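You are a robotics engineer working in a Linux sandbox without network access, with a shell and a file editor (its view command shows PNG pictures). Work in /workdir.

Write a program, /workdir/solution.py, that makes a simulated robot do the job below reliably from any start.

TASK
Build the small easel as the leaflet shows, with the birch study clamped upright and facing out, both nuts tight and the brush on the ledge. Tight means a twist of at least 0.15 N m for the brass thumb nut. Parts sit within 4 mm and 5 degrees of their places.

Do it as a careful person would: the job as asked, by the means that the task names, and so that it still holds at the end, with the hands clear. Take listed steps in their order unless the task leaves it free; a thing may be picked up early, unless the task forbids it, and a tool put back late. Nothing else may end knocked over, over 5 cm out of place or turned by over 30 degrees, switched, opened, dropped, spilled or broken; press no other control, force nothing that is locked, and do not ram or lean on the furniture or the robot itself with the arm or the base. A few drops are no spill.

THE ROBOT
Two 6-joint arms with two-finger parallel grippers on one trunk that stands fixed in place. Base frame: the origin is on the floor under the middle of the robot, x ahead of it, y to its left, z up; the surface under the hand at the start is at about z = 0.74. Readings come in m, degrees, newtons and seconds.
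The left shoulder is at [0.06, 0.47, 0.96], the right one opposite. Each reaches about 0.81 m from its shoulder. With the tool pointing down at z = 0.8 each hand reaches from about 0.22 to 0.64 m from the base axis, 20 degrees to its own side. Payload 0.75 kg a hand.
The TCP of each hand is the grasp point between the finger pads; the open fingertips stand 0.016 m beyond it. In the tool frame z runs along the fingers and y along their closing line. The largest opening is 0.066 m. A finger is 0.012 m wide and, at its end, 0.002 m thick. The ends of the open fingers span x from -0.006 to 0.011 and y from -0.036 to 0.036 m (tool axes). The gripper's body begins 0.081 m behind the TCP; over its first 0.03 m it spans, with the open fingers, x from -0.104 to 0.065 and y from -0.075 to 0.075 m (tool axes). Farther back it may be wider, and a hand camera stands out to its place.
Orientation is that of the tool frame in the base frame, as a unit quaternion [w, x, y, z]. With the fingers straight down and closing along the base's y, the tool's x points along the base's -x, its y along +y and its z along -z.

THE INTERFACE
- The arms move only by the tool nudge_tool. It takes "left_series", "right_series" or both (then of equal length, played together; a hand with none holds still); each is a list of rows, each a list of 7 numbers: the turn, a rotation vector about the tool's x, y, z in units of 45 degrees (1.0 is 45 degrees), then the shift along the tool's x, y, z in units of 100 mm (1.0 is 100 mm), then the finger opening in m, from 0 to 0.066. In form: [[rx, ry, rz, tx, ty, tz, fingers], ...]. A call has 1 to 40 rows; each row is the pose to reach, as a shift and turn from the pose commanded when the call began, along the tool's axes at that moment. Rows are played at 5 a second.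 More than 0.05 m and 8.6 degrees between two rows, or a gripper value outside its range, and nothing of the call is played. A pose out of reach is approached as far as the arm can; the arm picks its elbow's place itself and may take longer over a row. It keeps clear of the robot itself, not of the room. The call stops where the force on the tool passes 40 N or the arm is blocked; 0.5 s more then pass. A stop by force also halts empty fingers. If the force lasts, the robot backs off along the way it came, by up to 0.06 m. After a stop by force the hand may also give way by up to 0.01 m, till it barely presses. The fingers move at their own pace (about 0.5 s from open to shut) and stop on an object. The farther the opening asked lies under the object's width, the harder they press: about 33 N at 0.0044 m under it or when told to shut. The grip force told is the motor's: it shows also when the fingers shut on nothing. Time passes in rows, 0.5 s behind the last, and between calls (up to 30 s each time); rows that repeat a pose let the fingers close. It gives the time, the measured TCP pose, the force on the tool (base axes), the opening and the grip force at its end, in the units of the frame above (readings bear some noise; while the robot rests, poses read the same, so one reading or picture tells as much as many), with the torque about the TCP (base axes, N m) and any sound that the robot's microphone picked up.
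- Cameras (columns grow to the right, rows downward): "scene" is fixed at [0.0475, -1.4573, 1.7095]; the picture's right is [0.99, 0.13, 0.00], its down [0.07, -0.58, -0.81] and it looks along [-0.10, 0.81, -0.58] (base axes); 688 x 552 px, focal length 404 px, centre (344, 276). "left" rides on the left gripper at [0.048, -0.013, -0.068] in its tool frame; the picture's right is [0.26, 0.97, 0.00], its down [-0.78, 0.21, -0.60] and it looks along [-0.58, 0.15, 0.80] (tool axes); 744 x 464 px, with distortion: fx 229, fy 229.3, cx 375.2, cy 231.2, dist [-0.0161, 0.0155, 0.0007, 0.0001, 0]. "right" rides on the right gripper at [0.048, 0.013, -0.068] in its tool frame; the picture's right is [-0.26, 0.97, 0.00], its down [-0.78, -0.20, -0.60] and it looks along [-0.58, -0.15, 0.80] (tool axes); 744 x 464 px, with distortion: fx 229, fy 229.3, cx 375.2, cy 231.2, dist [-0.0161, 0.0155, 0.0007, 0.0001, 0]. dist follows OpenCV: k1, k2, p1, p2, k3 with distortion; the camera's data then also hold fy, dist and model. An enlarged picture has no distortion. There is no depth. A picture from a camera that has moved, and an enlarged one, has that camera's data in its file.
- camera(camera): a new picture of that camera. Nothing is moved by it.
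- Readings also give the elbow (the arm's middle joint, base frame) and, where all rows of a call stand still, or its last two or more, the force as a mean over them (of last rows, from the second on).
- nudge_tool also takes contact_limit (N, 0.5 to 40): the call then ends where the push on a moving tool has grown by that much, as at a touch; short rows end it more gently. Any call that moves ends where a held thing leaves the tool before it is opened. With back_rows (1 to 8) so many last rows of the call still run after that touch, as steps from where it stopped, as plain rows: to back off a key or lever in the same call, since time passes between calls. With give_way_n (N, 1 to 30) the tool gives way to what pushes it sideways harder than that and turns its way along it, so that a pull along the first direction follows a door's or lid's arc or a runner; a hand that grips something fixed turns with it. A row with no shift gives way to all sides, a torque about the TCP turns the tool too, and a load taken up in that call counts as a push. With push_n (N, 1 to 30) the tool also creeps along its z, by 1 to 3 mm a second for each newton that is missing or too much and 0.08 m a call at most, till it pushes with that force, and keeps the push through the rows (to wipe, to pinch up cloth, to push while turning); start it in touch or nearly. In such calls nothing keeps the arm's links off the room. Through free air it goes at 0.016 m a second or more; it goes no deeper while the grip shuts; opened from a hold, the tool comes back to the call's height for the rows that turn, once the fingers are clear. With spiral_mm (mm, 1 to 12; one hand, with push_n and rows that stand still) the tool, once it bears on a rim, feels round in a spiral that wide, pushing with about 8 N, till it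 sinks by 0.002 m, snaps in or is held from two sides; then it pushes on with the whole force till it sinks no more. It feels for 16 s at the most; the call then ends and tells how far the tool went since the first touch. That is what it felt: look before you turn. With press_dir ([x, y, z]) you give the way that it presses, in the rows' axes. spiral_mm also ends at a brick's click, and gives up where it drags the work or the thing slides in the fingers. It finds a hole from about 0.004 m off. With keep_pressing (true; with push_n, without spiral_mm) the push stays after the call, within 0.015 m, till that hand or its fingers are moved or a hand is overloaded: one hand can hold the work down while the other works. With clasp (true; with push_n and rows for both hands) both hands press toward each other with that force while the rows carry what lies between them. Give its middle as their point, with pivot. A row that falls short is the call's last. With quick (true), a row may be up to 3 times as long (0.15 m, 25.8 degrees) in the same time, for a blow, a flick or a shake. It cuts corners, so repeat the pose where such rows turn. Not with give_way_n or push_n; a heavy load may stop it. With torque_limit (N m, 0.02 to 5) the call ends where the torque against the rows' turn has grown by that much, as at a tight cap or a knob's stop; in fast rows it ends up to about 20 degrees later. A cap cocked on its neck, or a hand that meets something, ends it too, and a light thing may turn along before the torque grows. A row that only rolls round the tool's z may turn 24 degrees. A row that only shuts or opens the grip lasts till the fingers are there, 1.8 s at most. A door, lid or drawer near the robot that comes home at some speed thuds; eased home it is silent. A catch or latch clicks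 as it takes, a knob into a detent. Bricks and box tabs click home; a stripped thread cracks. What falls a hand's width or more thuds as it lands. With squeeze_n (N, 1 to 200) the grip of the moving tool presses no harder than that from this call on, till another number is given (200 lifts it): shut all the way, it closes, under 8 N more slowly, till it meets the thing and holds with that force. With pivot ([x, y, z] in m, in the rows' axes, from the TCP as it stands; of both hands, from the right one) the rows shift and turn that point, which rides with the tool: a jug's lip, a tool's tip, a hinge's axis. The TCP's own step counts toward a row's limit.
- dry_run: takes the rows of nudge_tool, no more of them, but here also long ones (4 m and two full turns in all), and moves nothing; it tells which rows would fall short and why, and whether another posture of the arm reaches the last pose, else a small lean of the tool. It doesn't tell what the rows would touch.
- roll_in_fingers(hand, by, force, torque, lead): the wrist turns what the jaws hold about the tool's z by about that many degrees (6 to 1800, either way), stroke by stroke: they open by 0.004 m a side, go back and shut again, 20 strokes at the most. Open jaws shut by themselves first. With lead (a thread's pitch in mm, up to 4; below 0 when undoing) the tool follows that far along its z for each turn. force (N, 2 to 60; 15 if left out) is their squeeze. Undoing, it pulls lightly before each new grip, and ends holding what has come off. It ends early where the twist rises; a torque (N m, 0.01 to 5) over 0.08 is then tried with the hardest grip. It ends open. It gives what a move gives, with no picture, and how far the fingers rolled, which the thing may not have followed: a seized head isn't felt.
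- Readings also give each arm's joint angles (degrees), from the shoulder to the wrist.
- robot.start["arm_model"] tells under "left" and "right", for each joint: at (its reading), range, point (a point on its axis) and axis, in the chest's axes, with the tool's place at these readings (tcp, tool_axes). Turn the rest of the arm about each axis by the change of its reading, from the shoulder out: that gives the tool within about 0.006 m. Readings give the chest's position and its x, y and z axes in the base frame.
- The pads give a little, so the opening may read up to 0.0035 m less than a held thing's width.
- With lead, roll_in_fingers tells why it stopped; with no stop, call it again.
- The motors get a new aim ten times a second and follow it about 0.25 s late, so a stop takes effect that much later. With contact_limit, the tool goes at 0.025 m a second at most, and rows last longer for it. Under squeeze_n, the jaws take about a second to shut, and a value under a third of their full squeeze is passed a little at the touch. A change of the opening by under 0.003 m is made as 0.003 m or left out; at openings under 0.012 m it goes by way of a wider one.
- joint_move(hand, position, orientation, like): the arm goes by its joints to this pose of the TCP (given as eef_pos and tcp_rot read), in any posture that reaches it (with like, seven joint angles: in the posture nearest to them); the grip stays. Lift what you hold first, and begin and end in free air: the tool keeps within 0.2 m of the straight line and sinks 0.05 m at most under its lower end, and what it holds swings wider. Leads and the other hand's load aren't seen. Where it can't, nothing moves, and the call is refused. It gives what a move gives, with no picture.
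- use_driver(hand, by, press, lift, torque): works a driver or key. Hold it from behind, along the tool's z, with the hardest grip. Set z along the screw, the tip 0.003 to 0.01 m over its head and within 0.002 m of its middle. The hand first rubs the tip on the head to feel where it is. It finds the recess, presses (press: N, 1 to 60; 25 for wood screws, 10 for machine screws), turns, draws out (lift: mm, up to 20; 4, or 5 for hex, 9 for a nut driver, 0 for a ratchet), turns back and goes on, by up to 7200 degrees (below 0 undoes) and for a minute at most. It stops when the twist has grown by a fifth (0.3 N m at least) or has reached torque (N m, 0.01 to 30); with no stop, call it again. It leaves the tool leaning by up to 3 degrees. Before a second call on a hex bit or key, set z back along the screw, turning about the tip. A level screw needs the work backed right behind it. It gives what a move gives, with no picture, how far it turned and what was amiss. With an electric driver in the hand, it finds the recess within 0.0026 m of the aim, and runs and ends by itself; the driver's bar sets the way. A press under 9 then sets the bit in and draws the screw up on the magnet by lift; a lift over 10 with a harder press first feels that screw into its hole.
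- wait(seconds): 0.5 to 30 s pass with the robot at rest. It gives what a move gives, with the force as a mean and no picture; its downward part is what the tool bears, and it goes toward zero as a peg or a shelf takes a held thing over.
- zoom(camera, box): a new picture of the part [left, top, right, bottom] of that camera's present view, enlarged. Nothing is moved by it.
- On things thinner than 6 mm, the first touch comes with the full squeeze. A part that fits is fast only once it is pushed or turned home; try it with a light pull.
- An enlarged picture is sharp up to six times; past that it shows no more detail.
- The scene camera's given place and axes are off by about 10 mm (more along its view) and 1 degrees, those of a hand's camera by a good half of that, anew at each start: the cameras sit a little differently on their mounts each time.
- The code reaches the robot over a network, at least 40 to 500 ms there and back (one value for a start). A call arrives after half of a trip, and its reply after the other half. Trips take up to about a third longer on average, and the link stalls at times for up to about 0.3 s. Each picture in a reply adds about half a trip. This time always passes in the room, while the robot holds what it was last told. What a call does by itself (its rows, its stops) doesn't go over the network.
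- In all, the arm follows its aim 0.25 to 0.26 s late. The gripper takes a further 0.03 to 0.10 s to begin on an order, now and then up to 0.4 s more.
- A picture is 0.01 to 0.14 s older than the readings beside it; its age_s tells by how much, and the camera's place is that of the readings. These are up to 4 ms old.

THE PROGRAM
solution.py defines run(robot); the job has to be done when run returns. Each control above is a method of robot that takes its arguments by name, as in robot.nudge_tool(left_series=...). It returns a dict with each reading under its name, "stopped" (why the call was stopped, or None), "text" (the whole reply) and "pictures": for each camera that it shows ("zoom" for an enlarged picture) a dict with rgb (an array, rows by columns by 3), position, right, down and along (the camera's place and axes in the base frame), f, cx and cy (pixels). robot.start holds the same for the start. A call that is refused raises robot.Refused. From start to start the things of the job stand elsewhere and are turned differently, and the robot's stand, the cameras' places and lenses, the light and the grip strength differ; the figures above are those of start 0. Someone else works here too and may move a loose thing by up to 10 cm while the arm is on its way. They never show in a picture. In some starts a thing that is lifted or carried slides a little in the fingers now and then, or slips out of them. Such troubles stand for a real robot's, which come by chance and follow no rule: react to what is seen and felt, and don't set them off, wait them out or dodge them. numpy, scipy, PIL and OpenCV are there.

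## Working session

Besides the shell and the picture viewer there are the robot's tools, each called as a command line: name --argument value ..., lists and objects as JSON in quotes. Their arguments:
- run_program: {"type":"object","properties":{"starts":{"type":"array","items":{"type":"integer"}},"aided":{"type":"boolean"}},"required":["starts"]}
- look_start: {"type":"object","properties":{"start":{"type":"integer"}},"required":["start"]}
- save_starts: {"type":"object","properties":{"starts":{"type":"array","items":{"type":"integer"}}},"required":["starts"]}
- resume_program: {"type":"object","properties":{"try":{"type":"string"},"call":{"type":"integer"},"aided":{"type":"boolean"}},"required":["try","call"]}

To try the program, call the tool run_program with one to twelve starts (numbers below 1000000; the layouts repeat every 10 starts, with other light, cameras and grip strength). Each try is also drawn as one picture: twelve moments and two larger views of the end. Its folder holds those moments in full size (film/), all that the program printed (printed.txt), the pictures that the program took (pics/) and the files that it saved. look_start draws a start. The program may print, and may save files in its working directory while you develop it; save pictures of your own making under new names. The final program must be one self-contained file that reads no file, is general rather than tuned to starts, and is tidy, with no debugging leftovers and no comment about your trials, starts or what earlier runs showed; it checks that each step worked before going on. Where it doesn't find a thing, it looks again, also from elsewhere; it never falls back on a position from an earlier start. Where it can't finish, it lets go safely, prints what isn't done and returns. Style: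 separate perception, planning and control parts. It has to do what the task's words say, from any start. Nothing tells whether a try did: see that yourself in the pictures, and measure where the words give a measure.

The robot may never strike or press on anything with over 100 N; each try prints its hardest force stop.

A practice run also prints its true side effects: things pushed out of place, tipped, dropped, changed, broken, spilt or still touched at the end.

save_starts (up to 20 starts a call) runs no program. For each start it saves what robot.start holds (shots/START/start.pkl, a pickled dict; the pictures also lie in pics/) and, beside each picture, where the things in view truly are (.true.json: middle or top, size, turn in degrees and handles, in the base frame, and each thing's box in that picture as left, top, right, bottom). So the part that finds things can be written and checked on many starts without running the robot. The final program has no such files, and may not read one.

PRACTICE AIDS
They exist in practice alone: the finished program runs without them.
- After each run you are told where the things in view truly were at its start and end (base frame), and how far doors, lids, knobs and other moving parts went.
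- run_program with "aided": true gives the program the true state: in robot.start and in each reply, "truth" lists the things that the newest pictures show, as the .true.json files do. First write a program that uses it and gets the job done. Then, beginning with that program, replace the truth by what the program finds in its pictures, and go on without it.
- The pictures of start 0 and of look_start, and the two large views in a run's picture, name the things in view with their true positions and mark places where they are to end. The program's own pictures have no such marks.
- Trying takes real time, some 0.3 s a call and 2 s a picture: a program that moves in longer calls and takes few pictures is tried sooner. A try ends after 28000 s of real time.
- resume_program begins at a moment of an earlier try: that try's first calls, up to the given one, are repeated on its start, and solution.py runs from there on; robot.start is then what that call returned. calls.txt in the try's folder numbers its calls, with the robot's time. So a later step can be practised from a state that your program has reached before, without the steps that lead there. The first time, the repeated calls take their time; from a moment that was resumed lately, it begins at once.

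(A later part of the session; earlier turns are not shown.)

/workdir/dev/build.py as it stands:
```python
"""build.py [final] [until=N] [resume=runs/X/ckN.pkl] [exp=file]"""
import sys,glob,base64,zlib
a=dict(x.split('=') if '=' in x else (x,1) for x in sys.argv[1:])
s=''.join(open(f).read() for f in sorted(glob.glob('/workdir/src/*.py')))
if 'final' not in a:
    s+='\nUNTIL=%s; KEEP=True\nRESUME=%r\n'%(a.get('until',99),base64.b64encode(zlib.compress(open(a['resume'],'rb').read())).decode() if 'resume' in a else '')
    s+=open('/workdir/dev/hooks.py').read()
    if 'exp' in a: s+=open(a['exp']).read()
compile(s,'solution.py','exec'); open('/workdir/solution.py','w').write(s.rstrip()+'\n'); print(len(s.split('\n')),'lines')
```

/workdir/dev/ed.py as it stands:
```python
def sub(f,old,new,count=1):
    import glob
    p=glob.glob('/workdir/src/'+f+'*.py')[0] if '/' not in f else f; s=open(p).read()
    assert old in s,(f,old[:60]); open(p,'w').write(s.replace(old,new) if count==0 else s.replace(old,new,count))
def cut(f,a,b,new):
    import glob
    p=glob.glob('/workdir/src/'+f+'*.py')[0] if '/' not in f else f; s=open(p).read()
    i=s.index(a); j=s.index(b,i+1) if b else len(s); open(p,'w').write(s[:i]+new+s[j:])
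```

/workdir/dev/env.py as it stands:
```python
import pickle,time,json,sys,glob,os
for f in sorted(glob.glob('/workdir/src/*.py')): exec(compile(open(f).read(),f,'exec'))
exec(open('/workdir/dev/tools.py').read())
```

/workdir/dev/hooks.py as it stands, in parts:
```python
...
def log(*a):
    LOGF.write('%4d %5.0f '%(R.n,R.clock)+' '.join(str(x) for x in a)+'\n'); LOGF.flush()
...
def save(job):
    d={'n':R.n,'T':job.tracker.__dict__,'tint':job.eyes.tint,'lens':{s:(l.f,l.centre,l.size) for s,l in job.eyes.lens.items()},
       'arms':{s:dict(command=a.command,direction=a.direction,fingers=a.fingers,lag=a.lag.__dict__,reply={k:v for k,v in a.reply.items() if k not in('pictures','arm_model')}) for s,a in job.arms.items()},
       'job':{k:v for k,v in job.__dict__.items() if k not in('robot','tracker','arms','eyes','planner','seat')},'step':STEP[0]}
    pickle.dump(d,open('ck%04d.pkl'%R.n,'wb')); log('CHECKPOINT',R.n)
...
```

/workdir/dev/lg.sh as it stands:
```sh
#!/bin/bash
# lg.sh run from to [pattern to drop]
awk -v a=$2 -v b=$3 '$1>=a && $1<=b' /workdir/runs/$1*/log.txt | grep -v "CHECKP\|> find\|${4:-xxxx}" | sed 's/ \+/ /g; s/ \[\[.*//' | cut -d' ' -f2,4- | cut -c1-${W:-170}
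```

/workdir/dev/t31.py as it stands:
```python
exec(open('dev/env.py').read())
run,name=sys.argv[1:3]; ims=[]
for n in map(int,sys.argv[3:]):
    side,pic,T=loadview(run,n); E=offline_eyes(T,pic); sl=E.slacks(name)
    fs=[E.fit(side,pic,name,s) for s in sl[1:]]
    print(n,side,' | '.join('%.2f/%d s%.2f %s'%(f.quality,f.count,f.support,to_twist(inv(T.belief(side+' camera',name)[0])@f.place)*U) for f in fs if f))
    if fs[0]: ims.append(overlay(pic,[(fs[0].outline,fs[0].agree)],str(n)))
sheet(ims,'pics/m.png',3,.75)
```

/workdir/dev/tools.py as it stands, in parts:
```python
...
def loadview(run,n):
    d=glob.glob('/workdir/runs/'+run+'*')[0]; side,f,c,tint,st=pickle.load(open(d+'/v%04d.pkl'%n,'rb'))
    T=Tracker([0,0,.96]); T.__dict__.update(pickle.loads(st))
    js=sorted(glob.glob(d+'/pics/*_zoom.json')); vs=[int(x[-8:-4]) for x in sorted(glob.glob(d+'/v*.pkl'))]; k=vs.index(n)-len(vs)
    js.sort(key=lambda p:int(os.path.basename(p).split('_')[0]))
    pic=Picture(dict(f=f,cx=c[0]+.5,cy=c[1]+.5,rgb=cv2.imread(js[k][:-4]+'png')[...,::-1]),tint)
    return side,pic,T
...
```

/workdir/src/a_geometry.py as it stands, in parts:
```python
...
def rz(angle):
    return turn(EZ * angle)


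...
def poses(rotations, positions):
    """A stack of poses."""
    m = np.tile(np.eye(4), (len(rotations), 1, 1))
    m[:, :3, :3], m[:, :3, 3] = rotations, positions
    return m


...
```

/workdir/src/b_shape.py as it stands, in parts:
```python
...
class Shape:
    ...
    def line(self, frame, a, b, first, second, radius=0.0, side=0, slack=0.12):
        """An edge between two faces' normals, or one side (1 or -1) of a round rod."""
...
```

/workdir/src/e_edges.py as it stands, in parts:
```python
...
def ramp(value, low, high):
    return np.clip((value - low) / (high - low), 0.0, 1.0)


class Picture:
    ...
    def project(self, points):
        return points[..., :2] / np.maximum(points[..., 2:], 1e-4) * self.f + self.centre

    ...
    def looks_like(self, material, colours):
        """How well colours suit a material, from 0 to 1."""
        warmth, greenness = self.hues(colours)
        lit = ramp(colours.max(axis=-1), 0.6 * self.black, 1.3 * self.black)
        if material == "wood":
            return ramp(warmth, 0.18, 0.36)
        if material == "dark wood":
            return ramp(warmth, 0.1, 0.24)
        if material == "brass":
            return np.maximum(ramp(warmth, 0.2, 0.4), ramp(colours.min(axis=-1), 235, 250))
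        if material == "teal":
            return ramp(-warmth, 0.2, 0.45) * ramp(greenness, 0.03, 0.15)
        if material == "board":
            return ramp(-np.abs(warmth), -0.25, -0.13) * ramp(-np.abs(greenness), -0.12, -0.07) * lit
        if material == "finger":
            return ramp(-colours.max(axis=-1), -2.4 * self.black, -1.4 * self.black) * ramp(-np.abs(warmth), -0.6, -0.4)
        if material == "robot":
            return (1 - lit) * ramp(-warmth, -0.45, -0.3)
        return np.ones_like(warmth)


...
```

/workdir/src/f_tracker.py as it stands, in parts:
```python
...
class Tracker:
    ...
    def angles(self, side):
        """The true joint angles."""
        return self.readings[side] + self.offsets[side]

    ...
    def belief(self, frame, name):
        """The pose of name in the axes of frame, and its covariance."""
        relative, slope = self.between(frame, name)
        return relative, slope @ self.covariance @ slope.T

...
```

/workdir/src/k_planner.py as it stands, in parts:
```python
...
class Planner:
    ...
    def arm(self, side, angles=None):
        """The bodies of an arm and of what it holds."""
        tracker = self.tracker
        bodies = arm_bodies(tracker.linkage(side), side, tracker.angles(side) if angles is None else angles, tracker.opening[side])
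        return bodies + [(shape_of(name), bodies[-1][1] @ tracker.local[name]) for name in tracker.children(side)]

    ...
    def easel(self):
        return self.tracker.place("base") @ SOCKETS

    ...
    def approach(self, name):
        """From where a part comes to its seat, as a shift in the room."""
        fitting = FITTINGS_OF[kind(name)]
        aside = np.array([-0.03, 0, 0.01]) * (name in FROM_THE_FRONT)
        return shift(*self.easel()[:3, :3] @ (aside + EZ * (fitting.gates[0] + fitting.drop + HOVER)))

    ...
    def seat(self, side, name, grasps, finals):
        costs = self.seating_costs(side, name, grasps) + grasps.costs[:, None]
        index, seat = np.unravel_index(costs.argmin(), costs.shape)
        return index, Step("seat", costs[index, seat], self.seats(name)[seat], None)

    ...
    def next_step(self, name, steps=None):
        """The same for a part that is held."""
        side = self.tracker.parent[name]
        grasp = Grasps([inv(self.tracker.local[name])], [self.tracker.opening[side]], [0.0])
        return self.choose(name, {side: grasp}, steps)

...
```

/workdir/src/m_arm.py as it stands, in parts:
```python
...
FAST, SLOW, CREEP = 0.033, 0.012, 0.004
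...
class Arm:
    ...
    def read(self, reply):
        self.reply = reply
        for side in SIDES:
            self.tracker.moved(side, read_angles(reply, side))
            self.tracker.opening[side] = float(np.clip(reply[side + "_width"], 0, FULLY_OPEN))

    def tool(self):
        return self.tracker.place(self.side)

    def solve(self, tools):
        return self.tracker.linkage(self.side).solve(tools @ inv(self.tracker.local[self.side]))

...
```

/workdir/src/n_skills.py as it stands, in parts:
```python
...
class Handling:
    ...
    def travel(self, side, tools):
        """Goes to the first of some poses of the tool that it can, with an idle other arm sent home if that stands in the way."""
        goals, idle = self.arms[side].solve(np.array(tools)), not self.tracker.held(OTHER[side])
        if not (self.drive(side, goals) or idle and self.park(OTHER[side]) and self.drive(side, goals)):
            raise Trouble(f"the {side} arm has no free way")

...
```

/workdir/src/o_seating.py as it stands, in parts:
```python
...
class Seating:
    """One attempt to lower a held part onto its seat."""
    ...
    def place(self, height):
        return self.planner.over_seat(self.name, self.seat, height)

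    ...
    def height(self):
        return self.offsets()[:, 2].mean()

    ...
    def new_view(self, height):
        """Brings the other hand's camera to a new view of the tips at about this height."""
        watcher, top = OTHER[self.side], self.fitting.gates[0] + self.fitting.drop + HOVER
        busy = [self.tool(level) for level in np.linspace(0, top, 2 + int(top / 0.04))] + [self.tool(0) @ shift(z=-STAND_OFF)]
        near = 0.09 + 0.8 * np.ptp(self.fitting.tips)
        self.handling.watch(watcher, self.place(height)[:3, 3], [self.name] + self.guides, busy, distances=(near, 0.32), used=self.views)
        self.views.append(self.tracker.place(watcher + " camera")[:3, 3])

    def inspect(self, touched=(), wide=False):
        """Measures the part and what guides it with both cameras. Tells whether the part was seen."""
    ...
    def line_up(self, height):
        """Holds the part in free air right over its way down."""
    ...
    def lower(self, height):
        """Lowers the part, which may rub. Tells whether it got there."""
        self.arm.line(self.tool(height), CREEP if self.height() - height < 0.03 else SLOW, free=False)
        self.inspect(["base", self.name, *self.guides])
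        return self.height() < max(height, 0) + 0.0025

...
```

```bash
cd /workdir; python - <<'EOF'
exec(open('/workdir/dev/ed.py').read())
sub('e_',"ramp(colours.min(axis=-1), 235, 250)","ramp(colours[..., 0], 222, 240)")
EOF
python dev/t31.py 020 'nut 1' 406 409 417 420 424 433 435 439; python - <<'EOF'
exec(open('dev/env.py').read())
side,pic,T=loadview('020',409); c=pic.project(T.belief('left camera','nut 1')[0][:3,3]).astype(int); print(pic.rgb[c[1],c[0]+20:c[0]+110:5].astype(int).tolist())
EOF
```

```text
406 left 0.63/88 s0.44 [ 2.09  0.36  0.78 -0.77 -0.23  0.93] | 0.81/106 s0.73 [ 0.   -0.55  2.52 -4.59  6.06  1.16]
409 left 0.95/76 s0.89 [-0.23  0.61 -0.02 -0.12  0.11  0.09] | 0.96/76 s0.90 [-0.45  0.47  0.   -0.67  0.93 -0.73]
417 left 0.78/100 s0.69 [ 0.53 -0.02  1.02 -0.6   0.52 -0.23] | 0.79/98 s0.69 [ 0.61  0.04  0.98 -0.36  0.25 -0.5 ]
420 left 0.79/48 s0.66 [-0.19 -0.15 -0.07 -0.4   0.38 -0.35] | 0.81/47 s0.64 [ 0.08  0.07 -0.2   0.44 -0.46  1.78]
424 left 0.80/99 s0.68 [-0.21 -0.02  0.16 -0.23  0.83 -0.08] | 0.82/98 s0.75 [-0.    0.11  0.11  0.25  0.12  0.18]
433 right 0.70/110 s0.59 [ 0.61 -0.32  0.52  0.01  0.03 -0.91] | 0.77/110 s0.70 [ 1.02 -1.02  2.15 -1.13  0.62  9.39]
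435 right 0.64/112 s0.52 [-0.08 -0.14  0.26  0.02  0.03 -1.01] | 0.69/112 s0.59 [-0.14 -0.14  0.57  0.38  0.76 -3.25]
439 right 0.75/97 s0.59 [-0.95  0.24  0.49  0.57  0.13 -0.33] | 0.76/97 s0.60 [-0.97  0.27  0.47  0.65  0.19 -1.5 ]
[[95, 86, 71], [102, 91, 72], [113, 98, 76], [186, 178, 156], [242, 244, 244], [243, 246, 245], [240, 245, 244], [243, 244, 244], [243, 246, 244], [245, 246, 246], [244, 247, 244], [244, 245, 242], [243, 245, 242], [243, 244, 239], [244, 247, 241], [226, 221, 203], [143, 144, 134], [130, 137, 140]]
```

View /workdir/pics/m.png

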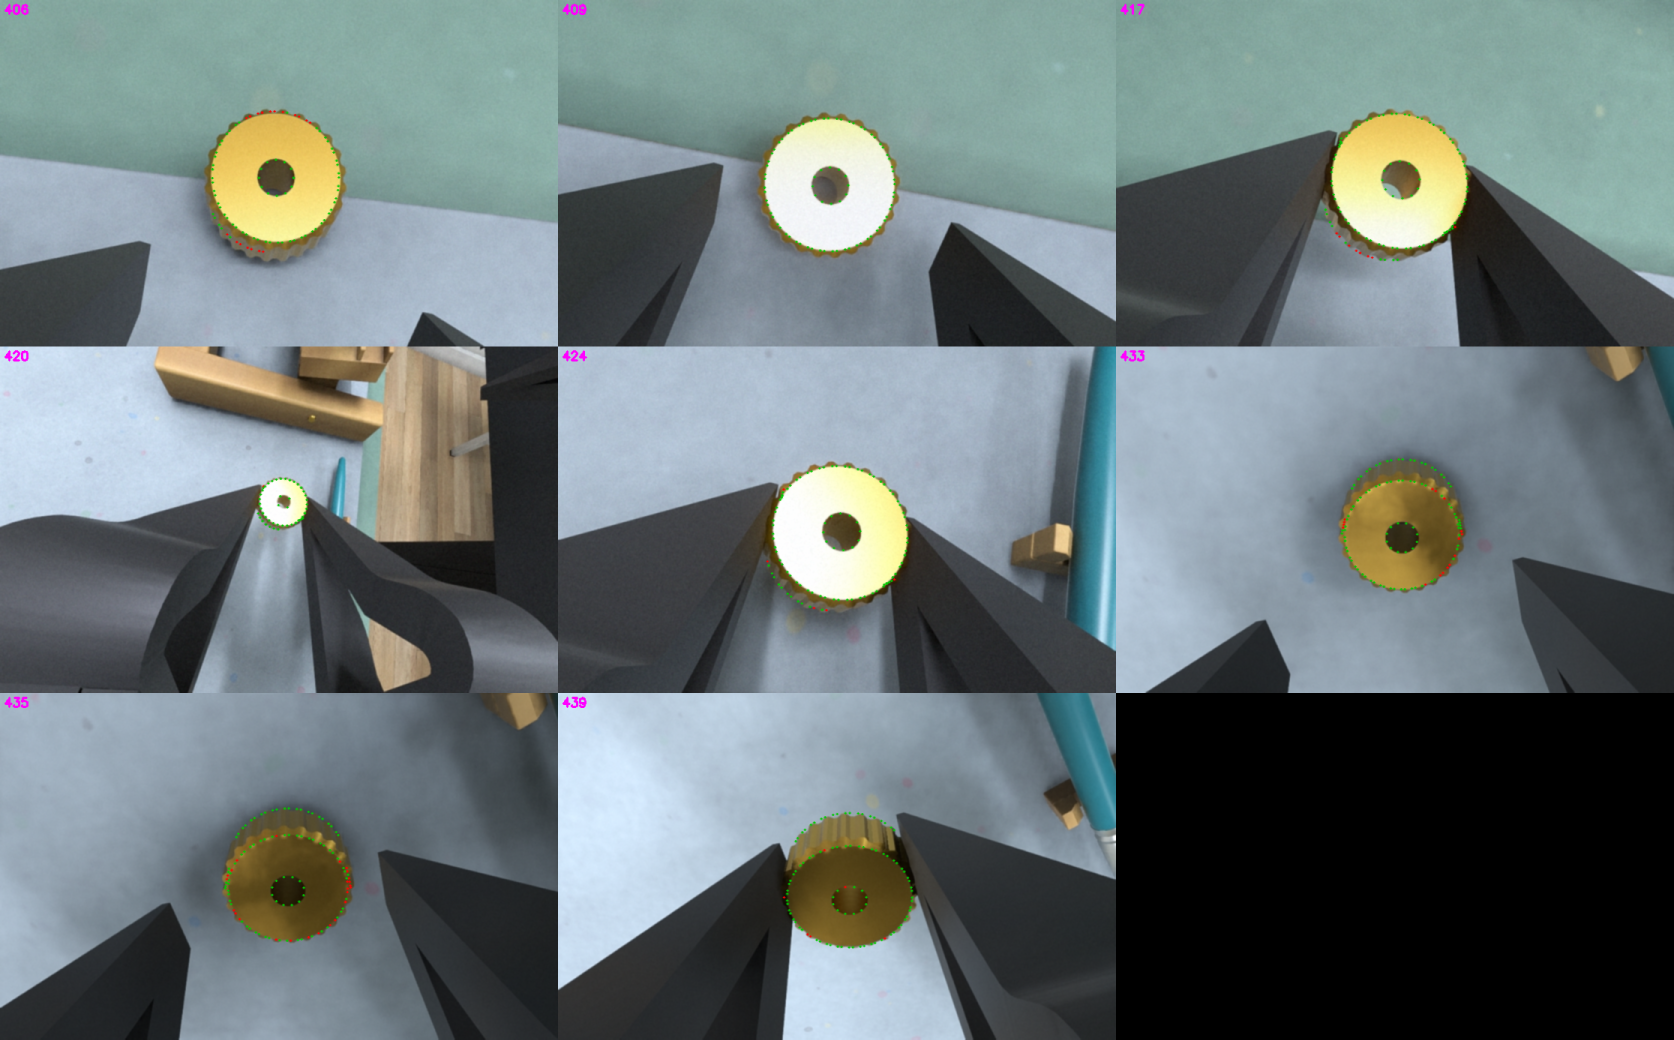

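```bash
cd /workdir; sed -i 's/ramp(colours\[..., 0\], 222, 240)/ramp(colours[..., 0], 215, 235)/' src/e_edges.py; cat > dev/e11.py <<'EOF'
def state(s,tag):
    a=s.arm; r=a.reply; log('##',tag,'h %.2f'%(1e3*s.height()),'q',s.tracker.angles(s.side),'F',np.array(r[s.side+'_ft_force']),'M',r[s.side+'_wrist_torque'],'w',r[s.side+'_width'])
def experiment(job):
    T,P=job.tracker,job.planner; name='nut 1'
    side,g,step=P.next_step(name); arm=job.arms[side]
    q=arm.solve(step.place@g.poses[0]); place=step.place@rz(q[5]+135); log('q',q,arm.solve(place@g.poses[0]))
    s=Seating(job,name,place); first=.012
    job.travel(side,[P.approach(name)@s.tool(0)]); s.new_view(first); s.inspect([name],wide=True)
    s.line_up(first+.004); state(s,'lined'); save(job)
    s.lower(.009); state(s,'lower 9')
    s.lower(.006); state(s,'lower 6'); save(job)
    up=P.easel()[:3,2]
    for k in range(3):
        h=s.height(); s.seat=s.seat@rz(-90); arm.line(s.tool(h),SLOW,free=False,force=-3*up); s.inspect([name]); state(s,'turned')
    save(job)
    arm.line(s.tool(s.height()+.001),SLOW,free=False,force=3*up); s.inspect([name]); state(s,'pulled')
EOF
python dev/build.py resume=runs/020_start4/ck0439.pkl exp=dev/e11.py
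```

```text
2571 lines
```

resume_program --try "020_start4" --call 439

```text
start 4: the program ran to its end; ended at 721 s after 40 calls; force stops 0; side effects: ez base was pushed out of place; ez nut1 is still touched; picture: runs/021_start4/film.png
truly, at the start (base frame, m): easel upright middle [0.475, 0.151, 0.759], turned -92.0 degrees; easel upright middle [0.485, 0.209, 0.759], turned -88.0 degrees; easel mast middle [0.465, 0.257, 0.759], turned -89.0 degrees; easel ledge middle [0.337, -0.31, 0.761], turned -93.0 degrees; birch study middle [0.625, -0.275, 0.813], turned -90.0 degrees; easel clamp block middle [0.572, -0.311, 0.763], turned 15.0 degrees; easel head rail middle [0.443, 0.327, 0.758], turned 178.0 degrees; sable brush middle [0.345, -0.02, 0.765], turned -106.0 degrees; brass thumb nut middle [0.634, 0.204, 0.759], turned -67.0 degrees; brass thumb nut middle [0.661, 0.132, 0.759], turned 148.0 degrees; easel base middle [0.507, -0.02, 0.774], turned -90.0 degrees; easel work board middle [0.49, -0.02, 0.759], turned -90.0 degrees; folded painting t-shirt middle [0.47, 0.515, 0.771], turned -89.0 degrees; folded painting t-shirt middle [0.48, 0.519, 0.75], turned -91.0 degrees
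truly, at the end (base frame, m): easel upright middle [0.412, -0.319, 0.878], turned -87.0 degrees; easel upright middle [0.404, -0.18, 0.878], turned -88.0 degrees; easel mast middle [0.41, -0.249, 0.887], turned -87.0 degrees; easel ledge middle [0.379, -0.25, 0.807], turned -87.0 degrees; birch study middle [0.391, -0.247, 0.872], turned -87.0 degrees; easel clamp block middle [0.421, -0.247, 0.934], turned -87.0 degrees; easel head rail middle [0.429, -0.247, 0.972], turned -86.0 degrees; sable brush middle [0.345, -0.02, 0.765], turned -50.0 degrees; brass thumb nut middle [0.634, 0.204, 0.759], turned -67.0 degrees; brass thumb nut middle [0.427, -0.179, 0.993], turned -109.0 degrees; easel base middle [0.415, -0.249, 0.774], turned -87.0 degrees; easel work board middle [0.49, -0.02, 0.759], turned -90.0 degrees; blue ringed brush middle [0.67, -0.462, 0.761], turned -90.0 degrees
calls 479 clock 720.6 real 99 cpu 3
```

```bash
cd /workdir; W=150 dev/lg.sh 021 297 600 'grip\|END'
```

```text
439 PLAN nut 1 [right,pinch[ 3.8 -0.9 7.4] z[-0. -0. -1.] y[-0.3 -1. 0. ],seat 0.7] [37. 27. 62. 6. 98. 94.]
439 q [37. 27.4 62.2 5.6 98.3 93.7] [ 37. 28.4 60.6 5.2 99.8 -135. ]
440 move right 249mm err [2. 0.2 2.3] 0.6deg F [ 2.9 2. -0.7] w 23.8
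440 > watch left [ 0.4 -0.2 1. ] [nut 1,upright 1]
441 move left 526mm err [-2. -0.8 -1.4] 0.1deg F [-1.2 4.5 0.5] w 35.6
442 see 442 right base 0.82/171/s0.22 upright 1 0.65/13 nut 1 0.67/51
443 see 443 left upright 1 0.92/124 BAD-nut 1 0.56/36
443 * nut 1 offs [-0.6 -1.8 42.6] turn [0.7 0.2 0. ] doubt 0.70 pinch [ 4.3 -1.1 6. ] z [ 0.8 -0.8 -57.3]
443 > line_up 0.0160
444 move right 27mm err [-0.3 1.1 0. ] 0.2deg F [7.2 5.6 1.5] w 23.8
445 move right 1mm err [-0.3 1.1 0.2] 0.1deg F [4.4 3.6 0.7] w 23.8
446 move right 1mm err [-0.1 0.7 0.3] 0.2deg F [5.1 5.1 1.3] w 23.8
447 move right 1mm err [ 0.2 0.7 -0.3] 0.2deg F [7.1 4.2 0.6] w 23.8
448 see 448 right base 0.81/216 nut 1 0.67/85
449 see 449 left upright 1 0.91/118 nut 1 0.62/53
449 * nut 1 offs [ 0.7 0.8 15.9] turn [ 0.3 -0.5 0.2] doubt 0.53 pinch [ 4.1 -1.1 5.7] z [ 0.3 -1. -57.3]
450 move right 1mm err [-0. 0.3 -1.6] 0.2deg F [-5.7 -4. -2.9] w 23.8
451 move right 2mm err [1. 0.6 1. ] 0.5deg F [ 3.8 2.1 -0.4] w 23.8
452 move right 2mm err [-0.4 0.2 -2. ] 0.3deg F [-1.6 -0.6 0.7] w 23.8
453 move right 2mm err [ 0.6 -0.1 0.4] 0.1deg F [ 2.3 0.6 -1.4] w 23.8
454 see 454 right base 0.75/216 nut 1 0.66/85
455 see 455 left upright 1 0.91/119 nut 1 0.62/53
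455 * nut 1 offs [ 1.2 0.3 17.2] turn [ 0.1 -0.2 0. ] doubt 0.52 pinch [ 4. -1.1 5.5] z [ 0.2 -1. -57.3]
456 move right 2mm err [-0.1 -0.1 -0.1] 0.2deg F [6.9 5.2 0.7] w 23.8
457 see 457 right base 0.85/218 nut 1 0.67/86
458 see 458 left upright 1 0.93/118 BAD-nut 1 0.55/55
458 * nut 1 offs [-0.4 -0.3 15.8] turn [ 0.1 0.1 -0.2] doubt 0.51 pinch [ 4. -1. 5.5] z [ 0.4 -1. -57.3]
458 ## lined h 15.80 q [ 36.8 30.3 55.1 4.6 103.4 -134.9] F [6.9 5.2 0.7] M [-0.04, 0.0, 0.02] w 0.0238
458 > lower 0.0090
459 move right 7mm contact err [0.4 0.5 0.4] 0.2deg F [6.6 4.4 1. ] w 23.8
460 see 460 right base 0.77/220 nut 1 0.67/85
461 see 461 left upright 1 0.91/116 nut 1 0.60/52
461 * nut 1 offs [0.3 0.5 8.8] turn [-0. -0.4 -0. ] doubt 0.84 pinch [ 4.1 -1.1 5.9] z [ -0.1 -0.9 -57.3]
461 ## lower 9 h 8.82 q [ 36.9 30.1 56.6 4.6 102. -134.9] F [6.6 4.4 1. ] M [0.02, 0.04, -0.06] w 0.0238
461 > lower 0.0060
462 move right 3mm contact err [0.3 0.3 0.8] 0.3deg F [-0.9 -0.4 2.3] w 23.8
463 see 463 right base 0.77/218 nut 1 0.69/86
464 see 464 left upright 1 0.90/113 nut 1 0.63/52
464 * nut 1 offs [0.2 0.9 6.9] turn [0.4 1.4 0.1] doubt 1.02 pinch [ 4.2 -1.1 5.9] z [ 1.5 -1.3 -57.3]
464 ## lower 6 h 6.89 q [ 36.9 30. 57.1 4.7 101.7 -135.1] F [-0.9 -0.4 2.3] M [0.03, -0.06, -0.04] w 0.0238
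466 move right 2mm contact err [ 1.2 1.2 -0.7] 0.2deg F [-0.1 -0.8 3. ] w 23.4
467 see 467 right base 0.98/101 nut 1 0.73/52
468 see 468 left upright 1 0.90/112 BAD-nut 1 0.56/44
468 * nut 1 offs [0.9 1.1 6.7] turn [-0.5 -0.2 0.2] doubt 1.00 pinch [ 4.4 -1.2 5.7] z [ 1.3 -1. -57.3]
468 ## turned h 6.67 q [ 36.7 31.5 54.9 5. 104.1 -45. ] F [-0.1 -0.8 3. ] M [-0.01, 0.01, 0.08] w 0.0234
470 move right 2mm contact err [ 0.4 -1.6 -0.3] 0.4deg F [3. 1.4 0.8] w 23.4
471 see 471 right base 0.93/104 nut 1 0.72/52
472 see 472 left upright 1 0.88/113 nut 1 0.61/39
472 * nut 1 offs [ 0.7 -0.8 6.4] turn [-0.2 -0.6 0.5] doubt 0.97 pinch [ 4.7 -1.1 5.7] z [ 0.9 -0.8 -57.3]
472 ## turned h 6.41 q [ 35.8 29.9 57.7 7. 102. 44.4] F [3. 1.4 0.8] M [-0.16, 0.05, 0.08] w 0.0234
474 move right 3mm contact err [-1.5 -0.9 -0.1] 0.5deg F [-0.4 -0.8 -2. ] w 23.4
475 see 475 right base 0.78/244 nut 1 0.81/87
476 see 476 left upright 1 0.90/113 nut 1 0.56/34
476 * nut 1 offs [-0.7 2. 6.3] turn [0.6 0.2 0.9] doubt 3.11 pinch [ 4.5 -1.1 5.5] z [ 0.9 -1.2 -57.3]
476 ## turned h 6.25 q [ 36.6 28.4 59.9 5.8 99.4 134.9] F [-0.4 -0.8 -2. ] M [0.01, -0.09, 0.08] w 0.0234
477 move right 2mm contact err [-1.4 1.6 -0.1] 0.1deg F [ 4.5 5.2 -1. ] w 23.4
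478 see 478 right base 0.79/245 nut 1 0.81/86
479 see 479 left upright 1 0.90/115 BAD-nut 1 0.59/35
479 * nut 1 offs [-1.3 2. 7. ] turn [0.4 0.2 0.5] doubt 2.53 pinch [ 4.4 -1.1 5.4] z [ 1.1 -1.5 -57.3]
479 ## pulled h 6.98 q [ 36.6 27.8 60.7 5.8 98.7 135.6] F [ 4.5 5.2 -1. ] M [0.0, 0.35, 0.04] w 0.0234
```

```bash
cd /workdir; wc -l src/*.py; cp -r src backup/src_3; cat src/m_arm.py
```

```text
   128 src/a_geometry.py
   133 src/b_shape.py
   177 src/c_parts.py
    82 src/d_linkage.py
   222 src/e_edges.py
   133 src/f_tracker.py
   107 src/g_finder.py
   217 src/h_eyes.py
   164 src/i_space.py
   113 src/j_grasps.py
   329 src/k_planner.py
   187 src/m_arm.py
   200 src/n_skills.py
   102 src/o_seating.py
    47 src/oa_dragging.py
    91 src/p_job.py
  2432 total
# ============================================================================
# CONTROL 1: bringing a soft arm to where it is wanted
# ============================================================================

JOINT_SIGNS = {"left": np.array([-1, 1, 1, -1, 1, -1]), "right": np.ones(6)}
STIFFNESS = np.array([2, 4.2, 3.9, 1.4, 2, 0.2])
FAST, SLOW, CREEP = 0.033, 0.012, 0.004


class Trouble(Exception):
    """A step did not work."""


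class Lag:
    """By how much each joint's command must lead its reading: the joint sags under the arm's
    weight, and friction holds it back. Three gains of each joint are learnt as the arm moves."""

    SAG = np.array([0, 0.152, 0.14, 0.75, 0.42, 0])
    PLAY, PLAY_UNDER_LOAD = np.array([0.3, 0.2, 0.15, 0.12, 0.07, 0.27]), np.array([0, 0.065, 0.075, 0.08, 0, 0])
    NOISE = np.array([0.06, 0.13, 0.22, 0.17, 0.16, 0.2])
    USUAL, DOUBT = np.array([0.0, 1.0, 1.0]), np.array([0.05, 0.1, 0.2])

    def __init__(self):
        self.gains = np.tile(self.USUAL, (6, 1))
        self.covariance = np.tile(np.diag(self.DOUBT) ** 2, (6, 1, 1))

    def terms(self, weight, direction):
        return np.c_[np.ones(6), -self.SAG * weight, direction * (self.PLAY + self.PLAY_UNDER_LOAD * np.abs(weight))]

    def expected(self, weight, direction):
        return (self.terms(weight, direction) * self.gains).sum(axis=1)

    def learn(self, weight, direction, lag, way):
        """Takes the lag that was left at the end of a free move, over which the joints went some way."""
        terms = self.terms(weight, direction)
        miss = np.clip(lag - self.expected(weight, direction), -2 * self.NOISE, 2 * self.NOISE)
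        for k in np.flatnonzero(np.abs(way) > 0.2):
            covariance = self.covariance[k] + np.diag(0.1 * self.DOUBT) ** 2
            gain = covariance @ terms[k] / (terms[k] @ covariance @ terms[k] + self.NOISE[k] ** 2)
            self.gains[k] = np.clip(self.gains[k] + gain * miss[k], self.USUAL - 3 * self.DOUBT, self.USUAL + 3 * self.DOUBT)
            self.covariance[k] = covariance - np.outer(gain, terms[k] @ covariance)


def read_pose(reply, side):
    return pose(Rotation.from_quat(np.roll(reply[side + "_tcp_rot"], -1)).as_matrix(), reply[side + "_eef_pos"])


def nominal_linkage(chest, side):
    return Linkage(shift(*np.round(chest, 3)) @ SHOULDERS[side])


def read_angles(reply, side):
    """The joint readings, made finer by the reading of the TCP."""
    linkage = nominal_linkage(reply["chest position"], side)
    angles = np.array(reply[side + "_joint angles"])[[0, 1, 3, 4, 5, 6]] * JOINT_SIGNS[side]
    slope, miss = linkage.jacobian(angles), to_twist(inv(linkage.tool(angles)) @ read_pose(reply, side))
    weighted = slope.T @ np.linalg.inv(spread(0.06, 0.05))
    return angles + np.degrees(np.linalg.solve(weighted @ slope + np.eye(6) / np.radians(0.04) ** 2, weighted @ miss))


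def paced(path, pace):
    """Postures along a path, one for each row. They begin gently, keep to the pace and end slowly."""
    tools, steps = ARM.tool(path), np.abs(np.diff(path, axis=0))
    lengths = np.array([max(far, turned * FAST / 6.6) for far, turned in map(apart, tools, tools[1:])])
    along = np.r_[0, np.cumsum(np.maximum(lengths, steps.max(axis=1) * FAST / 10) + 1e-9)]
    fine = np.linspace(0, along[-1], 400)
    speed = np.interp(fine, along, np.broadcast_to(pace, len(path)))
    speed = np.minimum.reduce([speed, 0.005 + 0.8 * fine, 0.0015 + 0.65 * (along[-1] - fine)])
    rows = np.r_[0, np.cumsum(np.diff(fine) / speed[1:])]
    marks = np.interp(np.linspace(0, rows[-1], 1 + int(np.ceil(rows[-1])))[1:], rows, fine)
    return np.array([np.interp(marks, along, joint) for joint in path.T]).T


class Arm:
    """Poses and postures given to an arm are true ones, as the tracker knows them."""

    def __init__(self, robot, tracker, side):
        self.robot, self.tracker, self.side, self.lag, self.partner = robot, tracker, side, Lag(), None
        self.nominal, self.direction, self.fingers = nominal_linkage(robot.start["chest position"], side), np.zeros(6), FULLY_OPEN
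        self.read(robot.start)
        self.command = read_pose(robot.start, side)

    def read(self, reply):
        self.reply = reply
        for side in SIDES:
            self.tracker.moved(side, read_angles(reply, side))
            self.tracker.opening[side] = float(np.clip(reply[side + "_width"], 0, FULLY_OPEN))

    def tool(self):
        return self.tracker.place(self.side)

    def solve(self, tools):
        return self.tracker.linkage(self.side).solve(tools @ inv(self.tracker.local[self.side]))

    def weight(self, angles):
        name = self.tracker.held(self.side)
        if name is None or kind(name) not in FITTINGS_OF:
            return ARM.weight(angles)
        return ARM.weight(angles, FITTINGS_OF[kind(name)].mass, middle_of(name, self.tracker.local[name]))

    def anchor(self):
        """Sets the commanded pose afresh, to where the arm bears on nothing, so that it is known exactly."""
        angles, self.direction = self.tracker.readings[self.side], np.zeros(6)
        self.command = self.nominal.tool(angles + self.lag.expected(self.weight(angles), self.direction))
        turned = np.roll(Rotation.from_matrix(self.command[:3, :3]).as_quat(), 1)
        with contextlib.suppress(self.robot.Refused):
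            self.read(self.robot.joint_move(hand=self.side, position=self.command[:3, 3].tolist(), orientation=turned.tolist(),
                                            like=list(self.reply[self.side + "_joint angles"])))

    def resume(self):
        """The robot has changed the commands of both arms by itself."""
        self.anchor()
        self.partner.anchor()

    def play(self, commands, **options):
        """Sends commanded poses as rows. Tells whether all of them were played."""
        rows = [self.command]
        for command in commands:
            far, turned = apart(rows[-1], command)
            count = int(np.ceil(max(far / 0.047, turned / 8.2, 0.5)))
            rows += [blend(rows[-1], command, (k + 1) / count) for k in range(count)]
        for start in range(1, len(rows), 40):
            steps = inv(self.command) @ np.array(rows[start:start + 40])
            series = [np.r_[turn_of(step) / 45, step[:3, 3] * 10, self.fingers].tolist() for step in steps]
            self.read(self.robot.nudge_tool(**{self.side + "_series": series}, **options))
            self.command = self.command @ steps[-1]
            if self.reply["stopped"] or "out of reach" in self.reply["text"]:
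                self.resume()
                return False
        return True

    def give(self, angles, force):
        """By how much the joints give way when the tool pushes with a force (room axes)."""
        return (force @ ARM.tool(angles)[:3, :3]) @ ARM.jacobian(angles)[:3] / STIFFNESS

    def follow(self, path, pace, free=True, force=np.zeros(3), **options):
        """Moves along postures, leading each joint by its lag. Unless free, the tool may touch something or push with a force."""
        start = mark = self.tracker.readings[self.side]
        aims = []
        for wanted in paced(path - self.tracker.offsets[self.side], pace):
            moving = np.abs(wanted - mark) > 0.02
            self.direction, mark = np.where(moving, np.sign(wanted - mark), self.direction), np.where(moving, wanted, mark)
            aims.append(wanted + self.lag.expected(self.weight(wanted), self.direction) + self.give(wanted, force))
        done = self.play(self.nominal.tool(np.array(aims)), **options)
        if done and free:
            self.lag.learn(self.weight(wanted), self.direction, aims[-1] - self.tracker.readings[self.side], wanted - start)
        return done

    def line(self, target, pace=SLOW, free=True, **options):
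        """Moves the tool straight to a pose."""
        far, turned = apart(self.tool(), target)
        shares = np.linspace(0, 1, 2 + int(max(far / 0.008, turned / 3)))
        path = self.solve(np.array([blend(self.tool(), target, share) for share in shares]))
        path[0] = self.tracker.angles(self.side)
        if not np.isfinite(path).all():
            raise Trouble(f"the {self.side} arm cannot reach that far")
        return self.follow(path, pace, free, **options)

    def settle(self, target, tolerance, points=(PINCH,), loose=np.zeros(3)):
        """Moves to a pose in free air, and corrects till some points of the tool are within tolerance of theirs.
        Along the loose direction they may be four times as far off. Gives how far off they are."""
        for attempt in range(5):
            misses = apply(target, points) - apply(self.tool(), points)
            miss = np.linalg.norm(misses - 0.75 * np.outer(misses @ loose, loose), axis=1).max()
            if miss < tolerance or attempt == 4 or (attempt == 2 and miss > 0.006):
                return miss
            if not self.line(target):
                raise Trouble(f"the {self.side} arm was stopped")

    def relax(self):
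        """Lets the command follow the arm, so that it presses on nothing."""
        angles, self.direction = self.tracker.readings[self.side], np.zeros(6)
        self.play([self.nominal.tool(angles + self.lag.expected(self.weight(angles), self.direction))])

    def holds(self):
        """Waits for the fingers, and tells whether they are shut on something."""
        self.read(self.robot.wait(seconds=0.6))
        return self.fingers == 0 and self.tracker.opening[self.side] > 0.003

    def grip(self, opening):
        """Opens the fingers so far, or shuts them. Gives the opening that they then have."""
        before, self.fingers = self.fingers, float(np.clip(opening, 0, FULLY_OPEN))
        if self.fingers != before:
            self.play([self.command] * 2)
        return self.tracker.opening[self.side]
```

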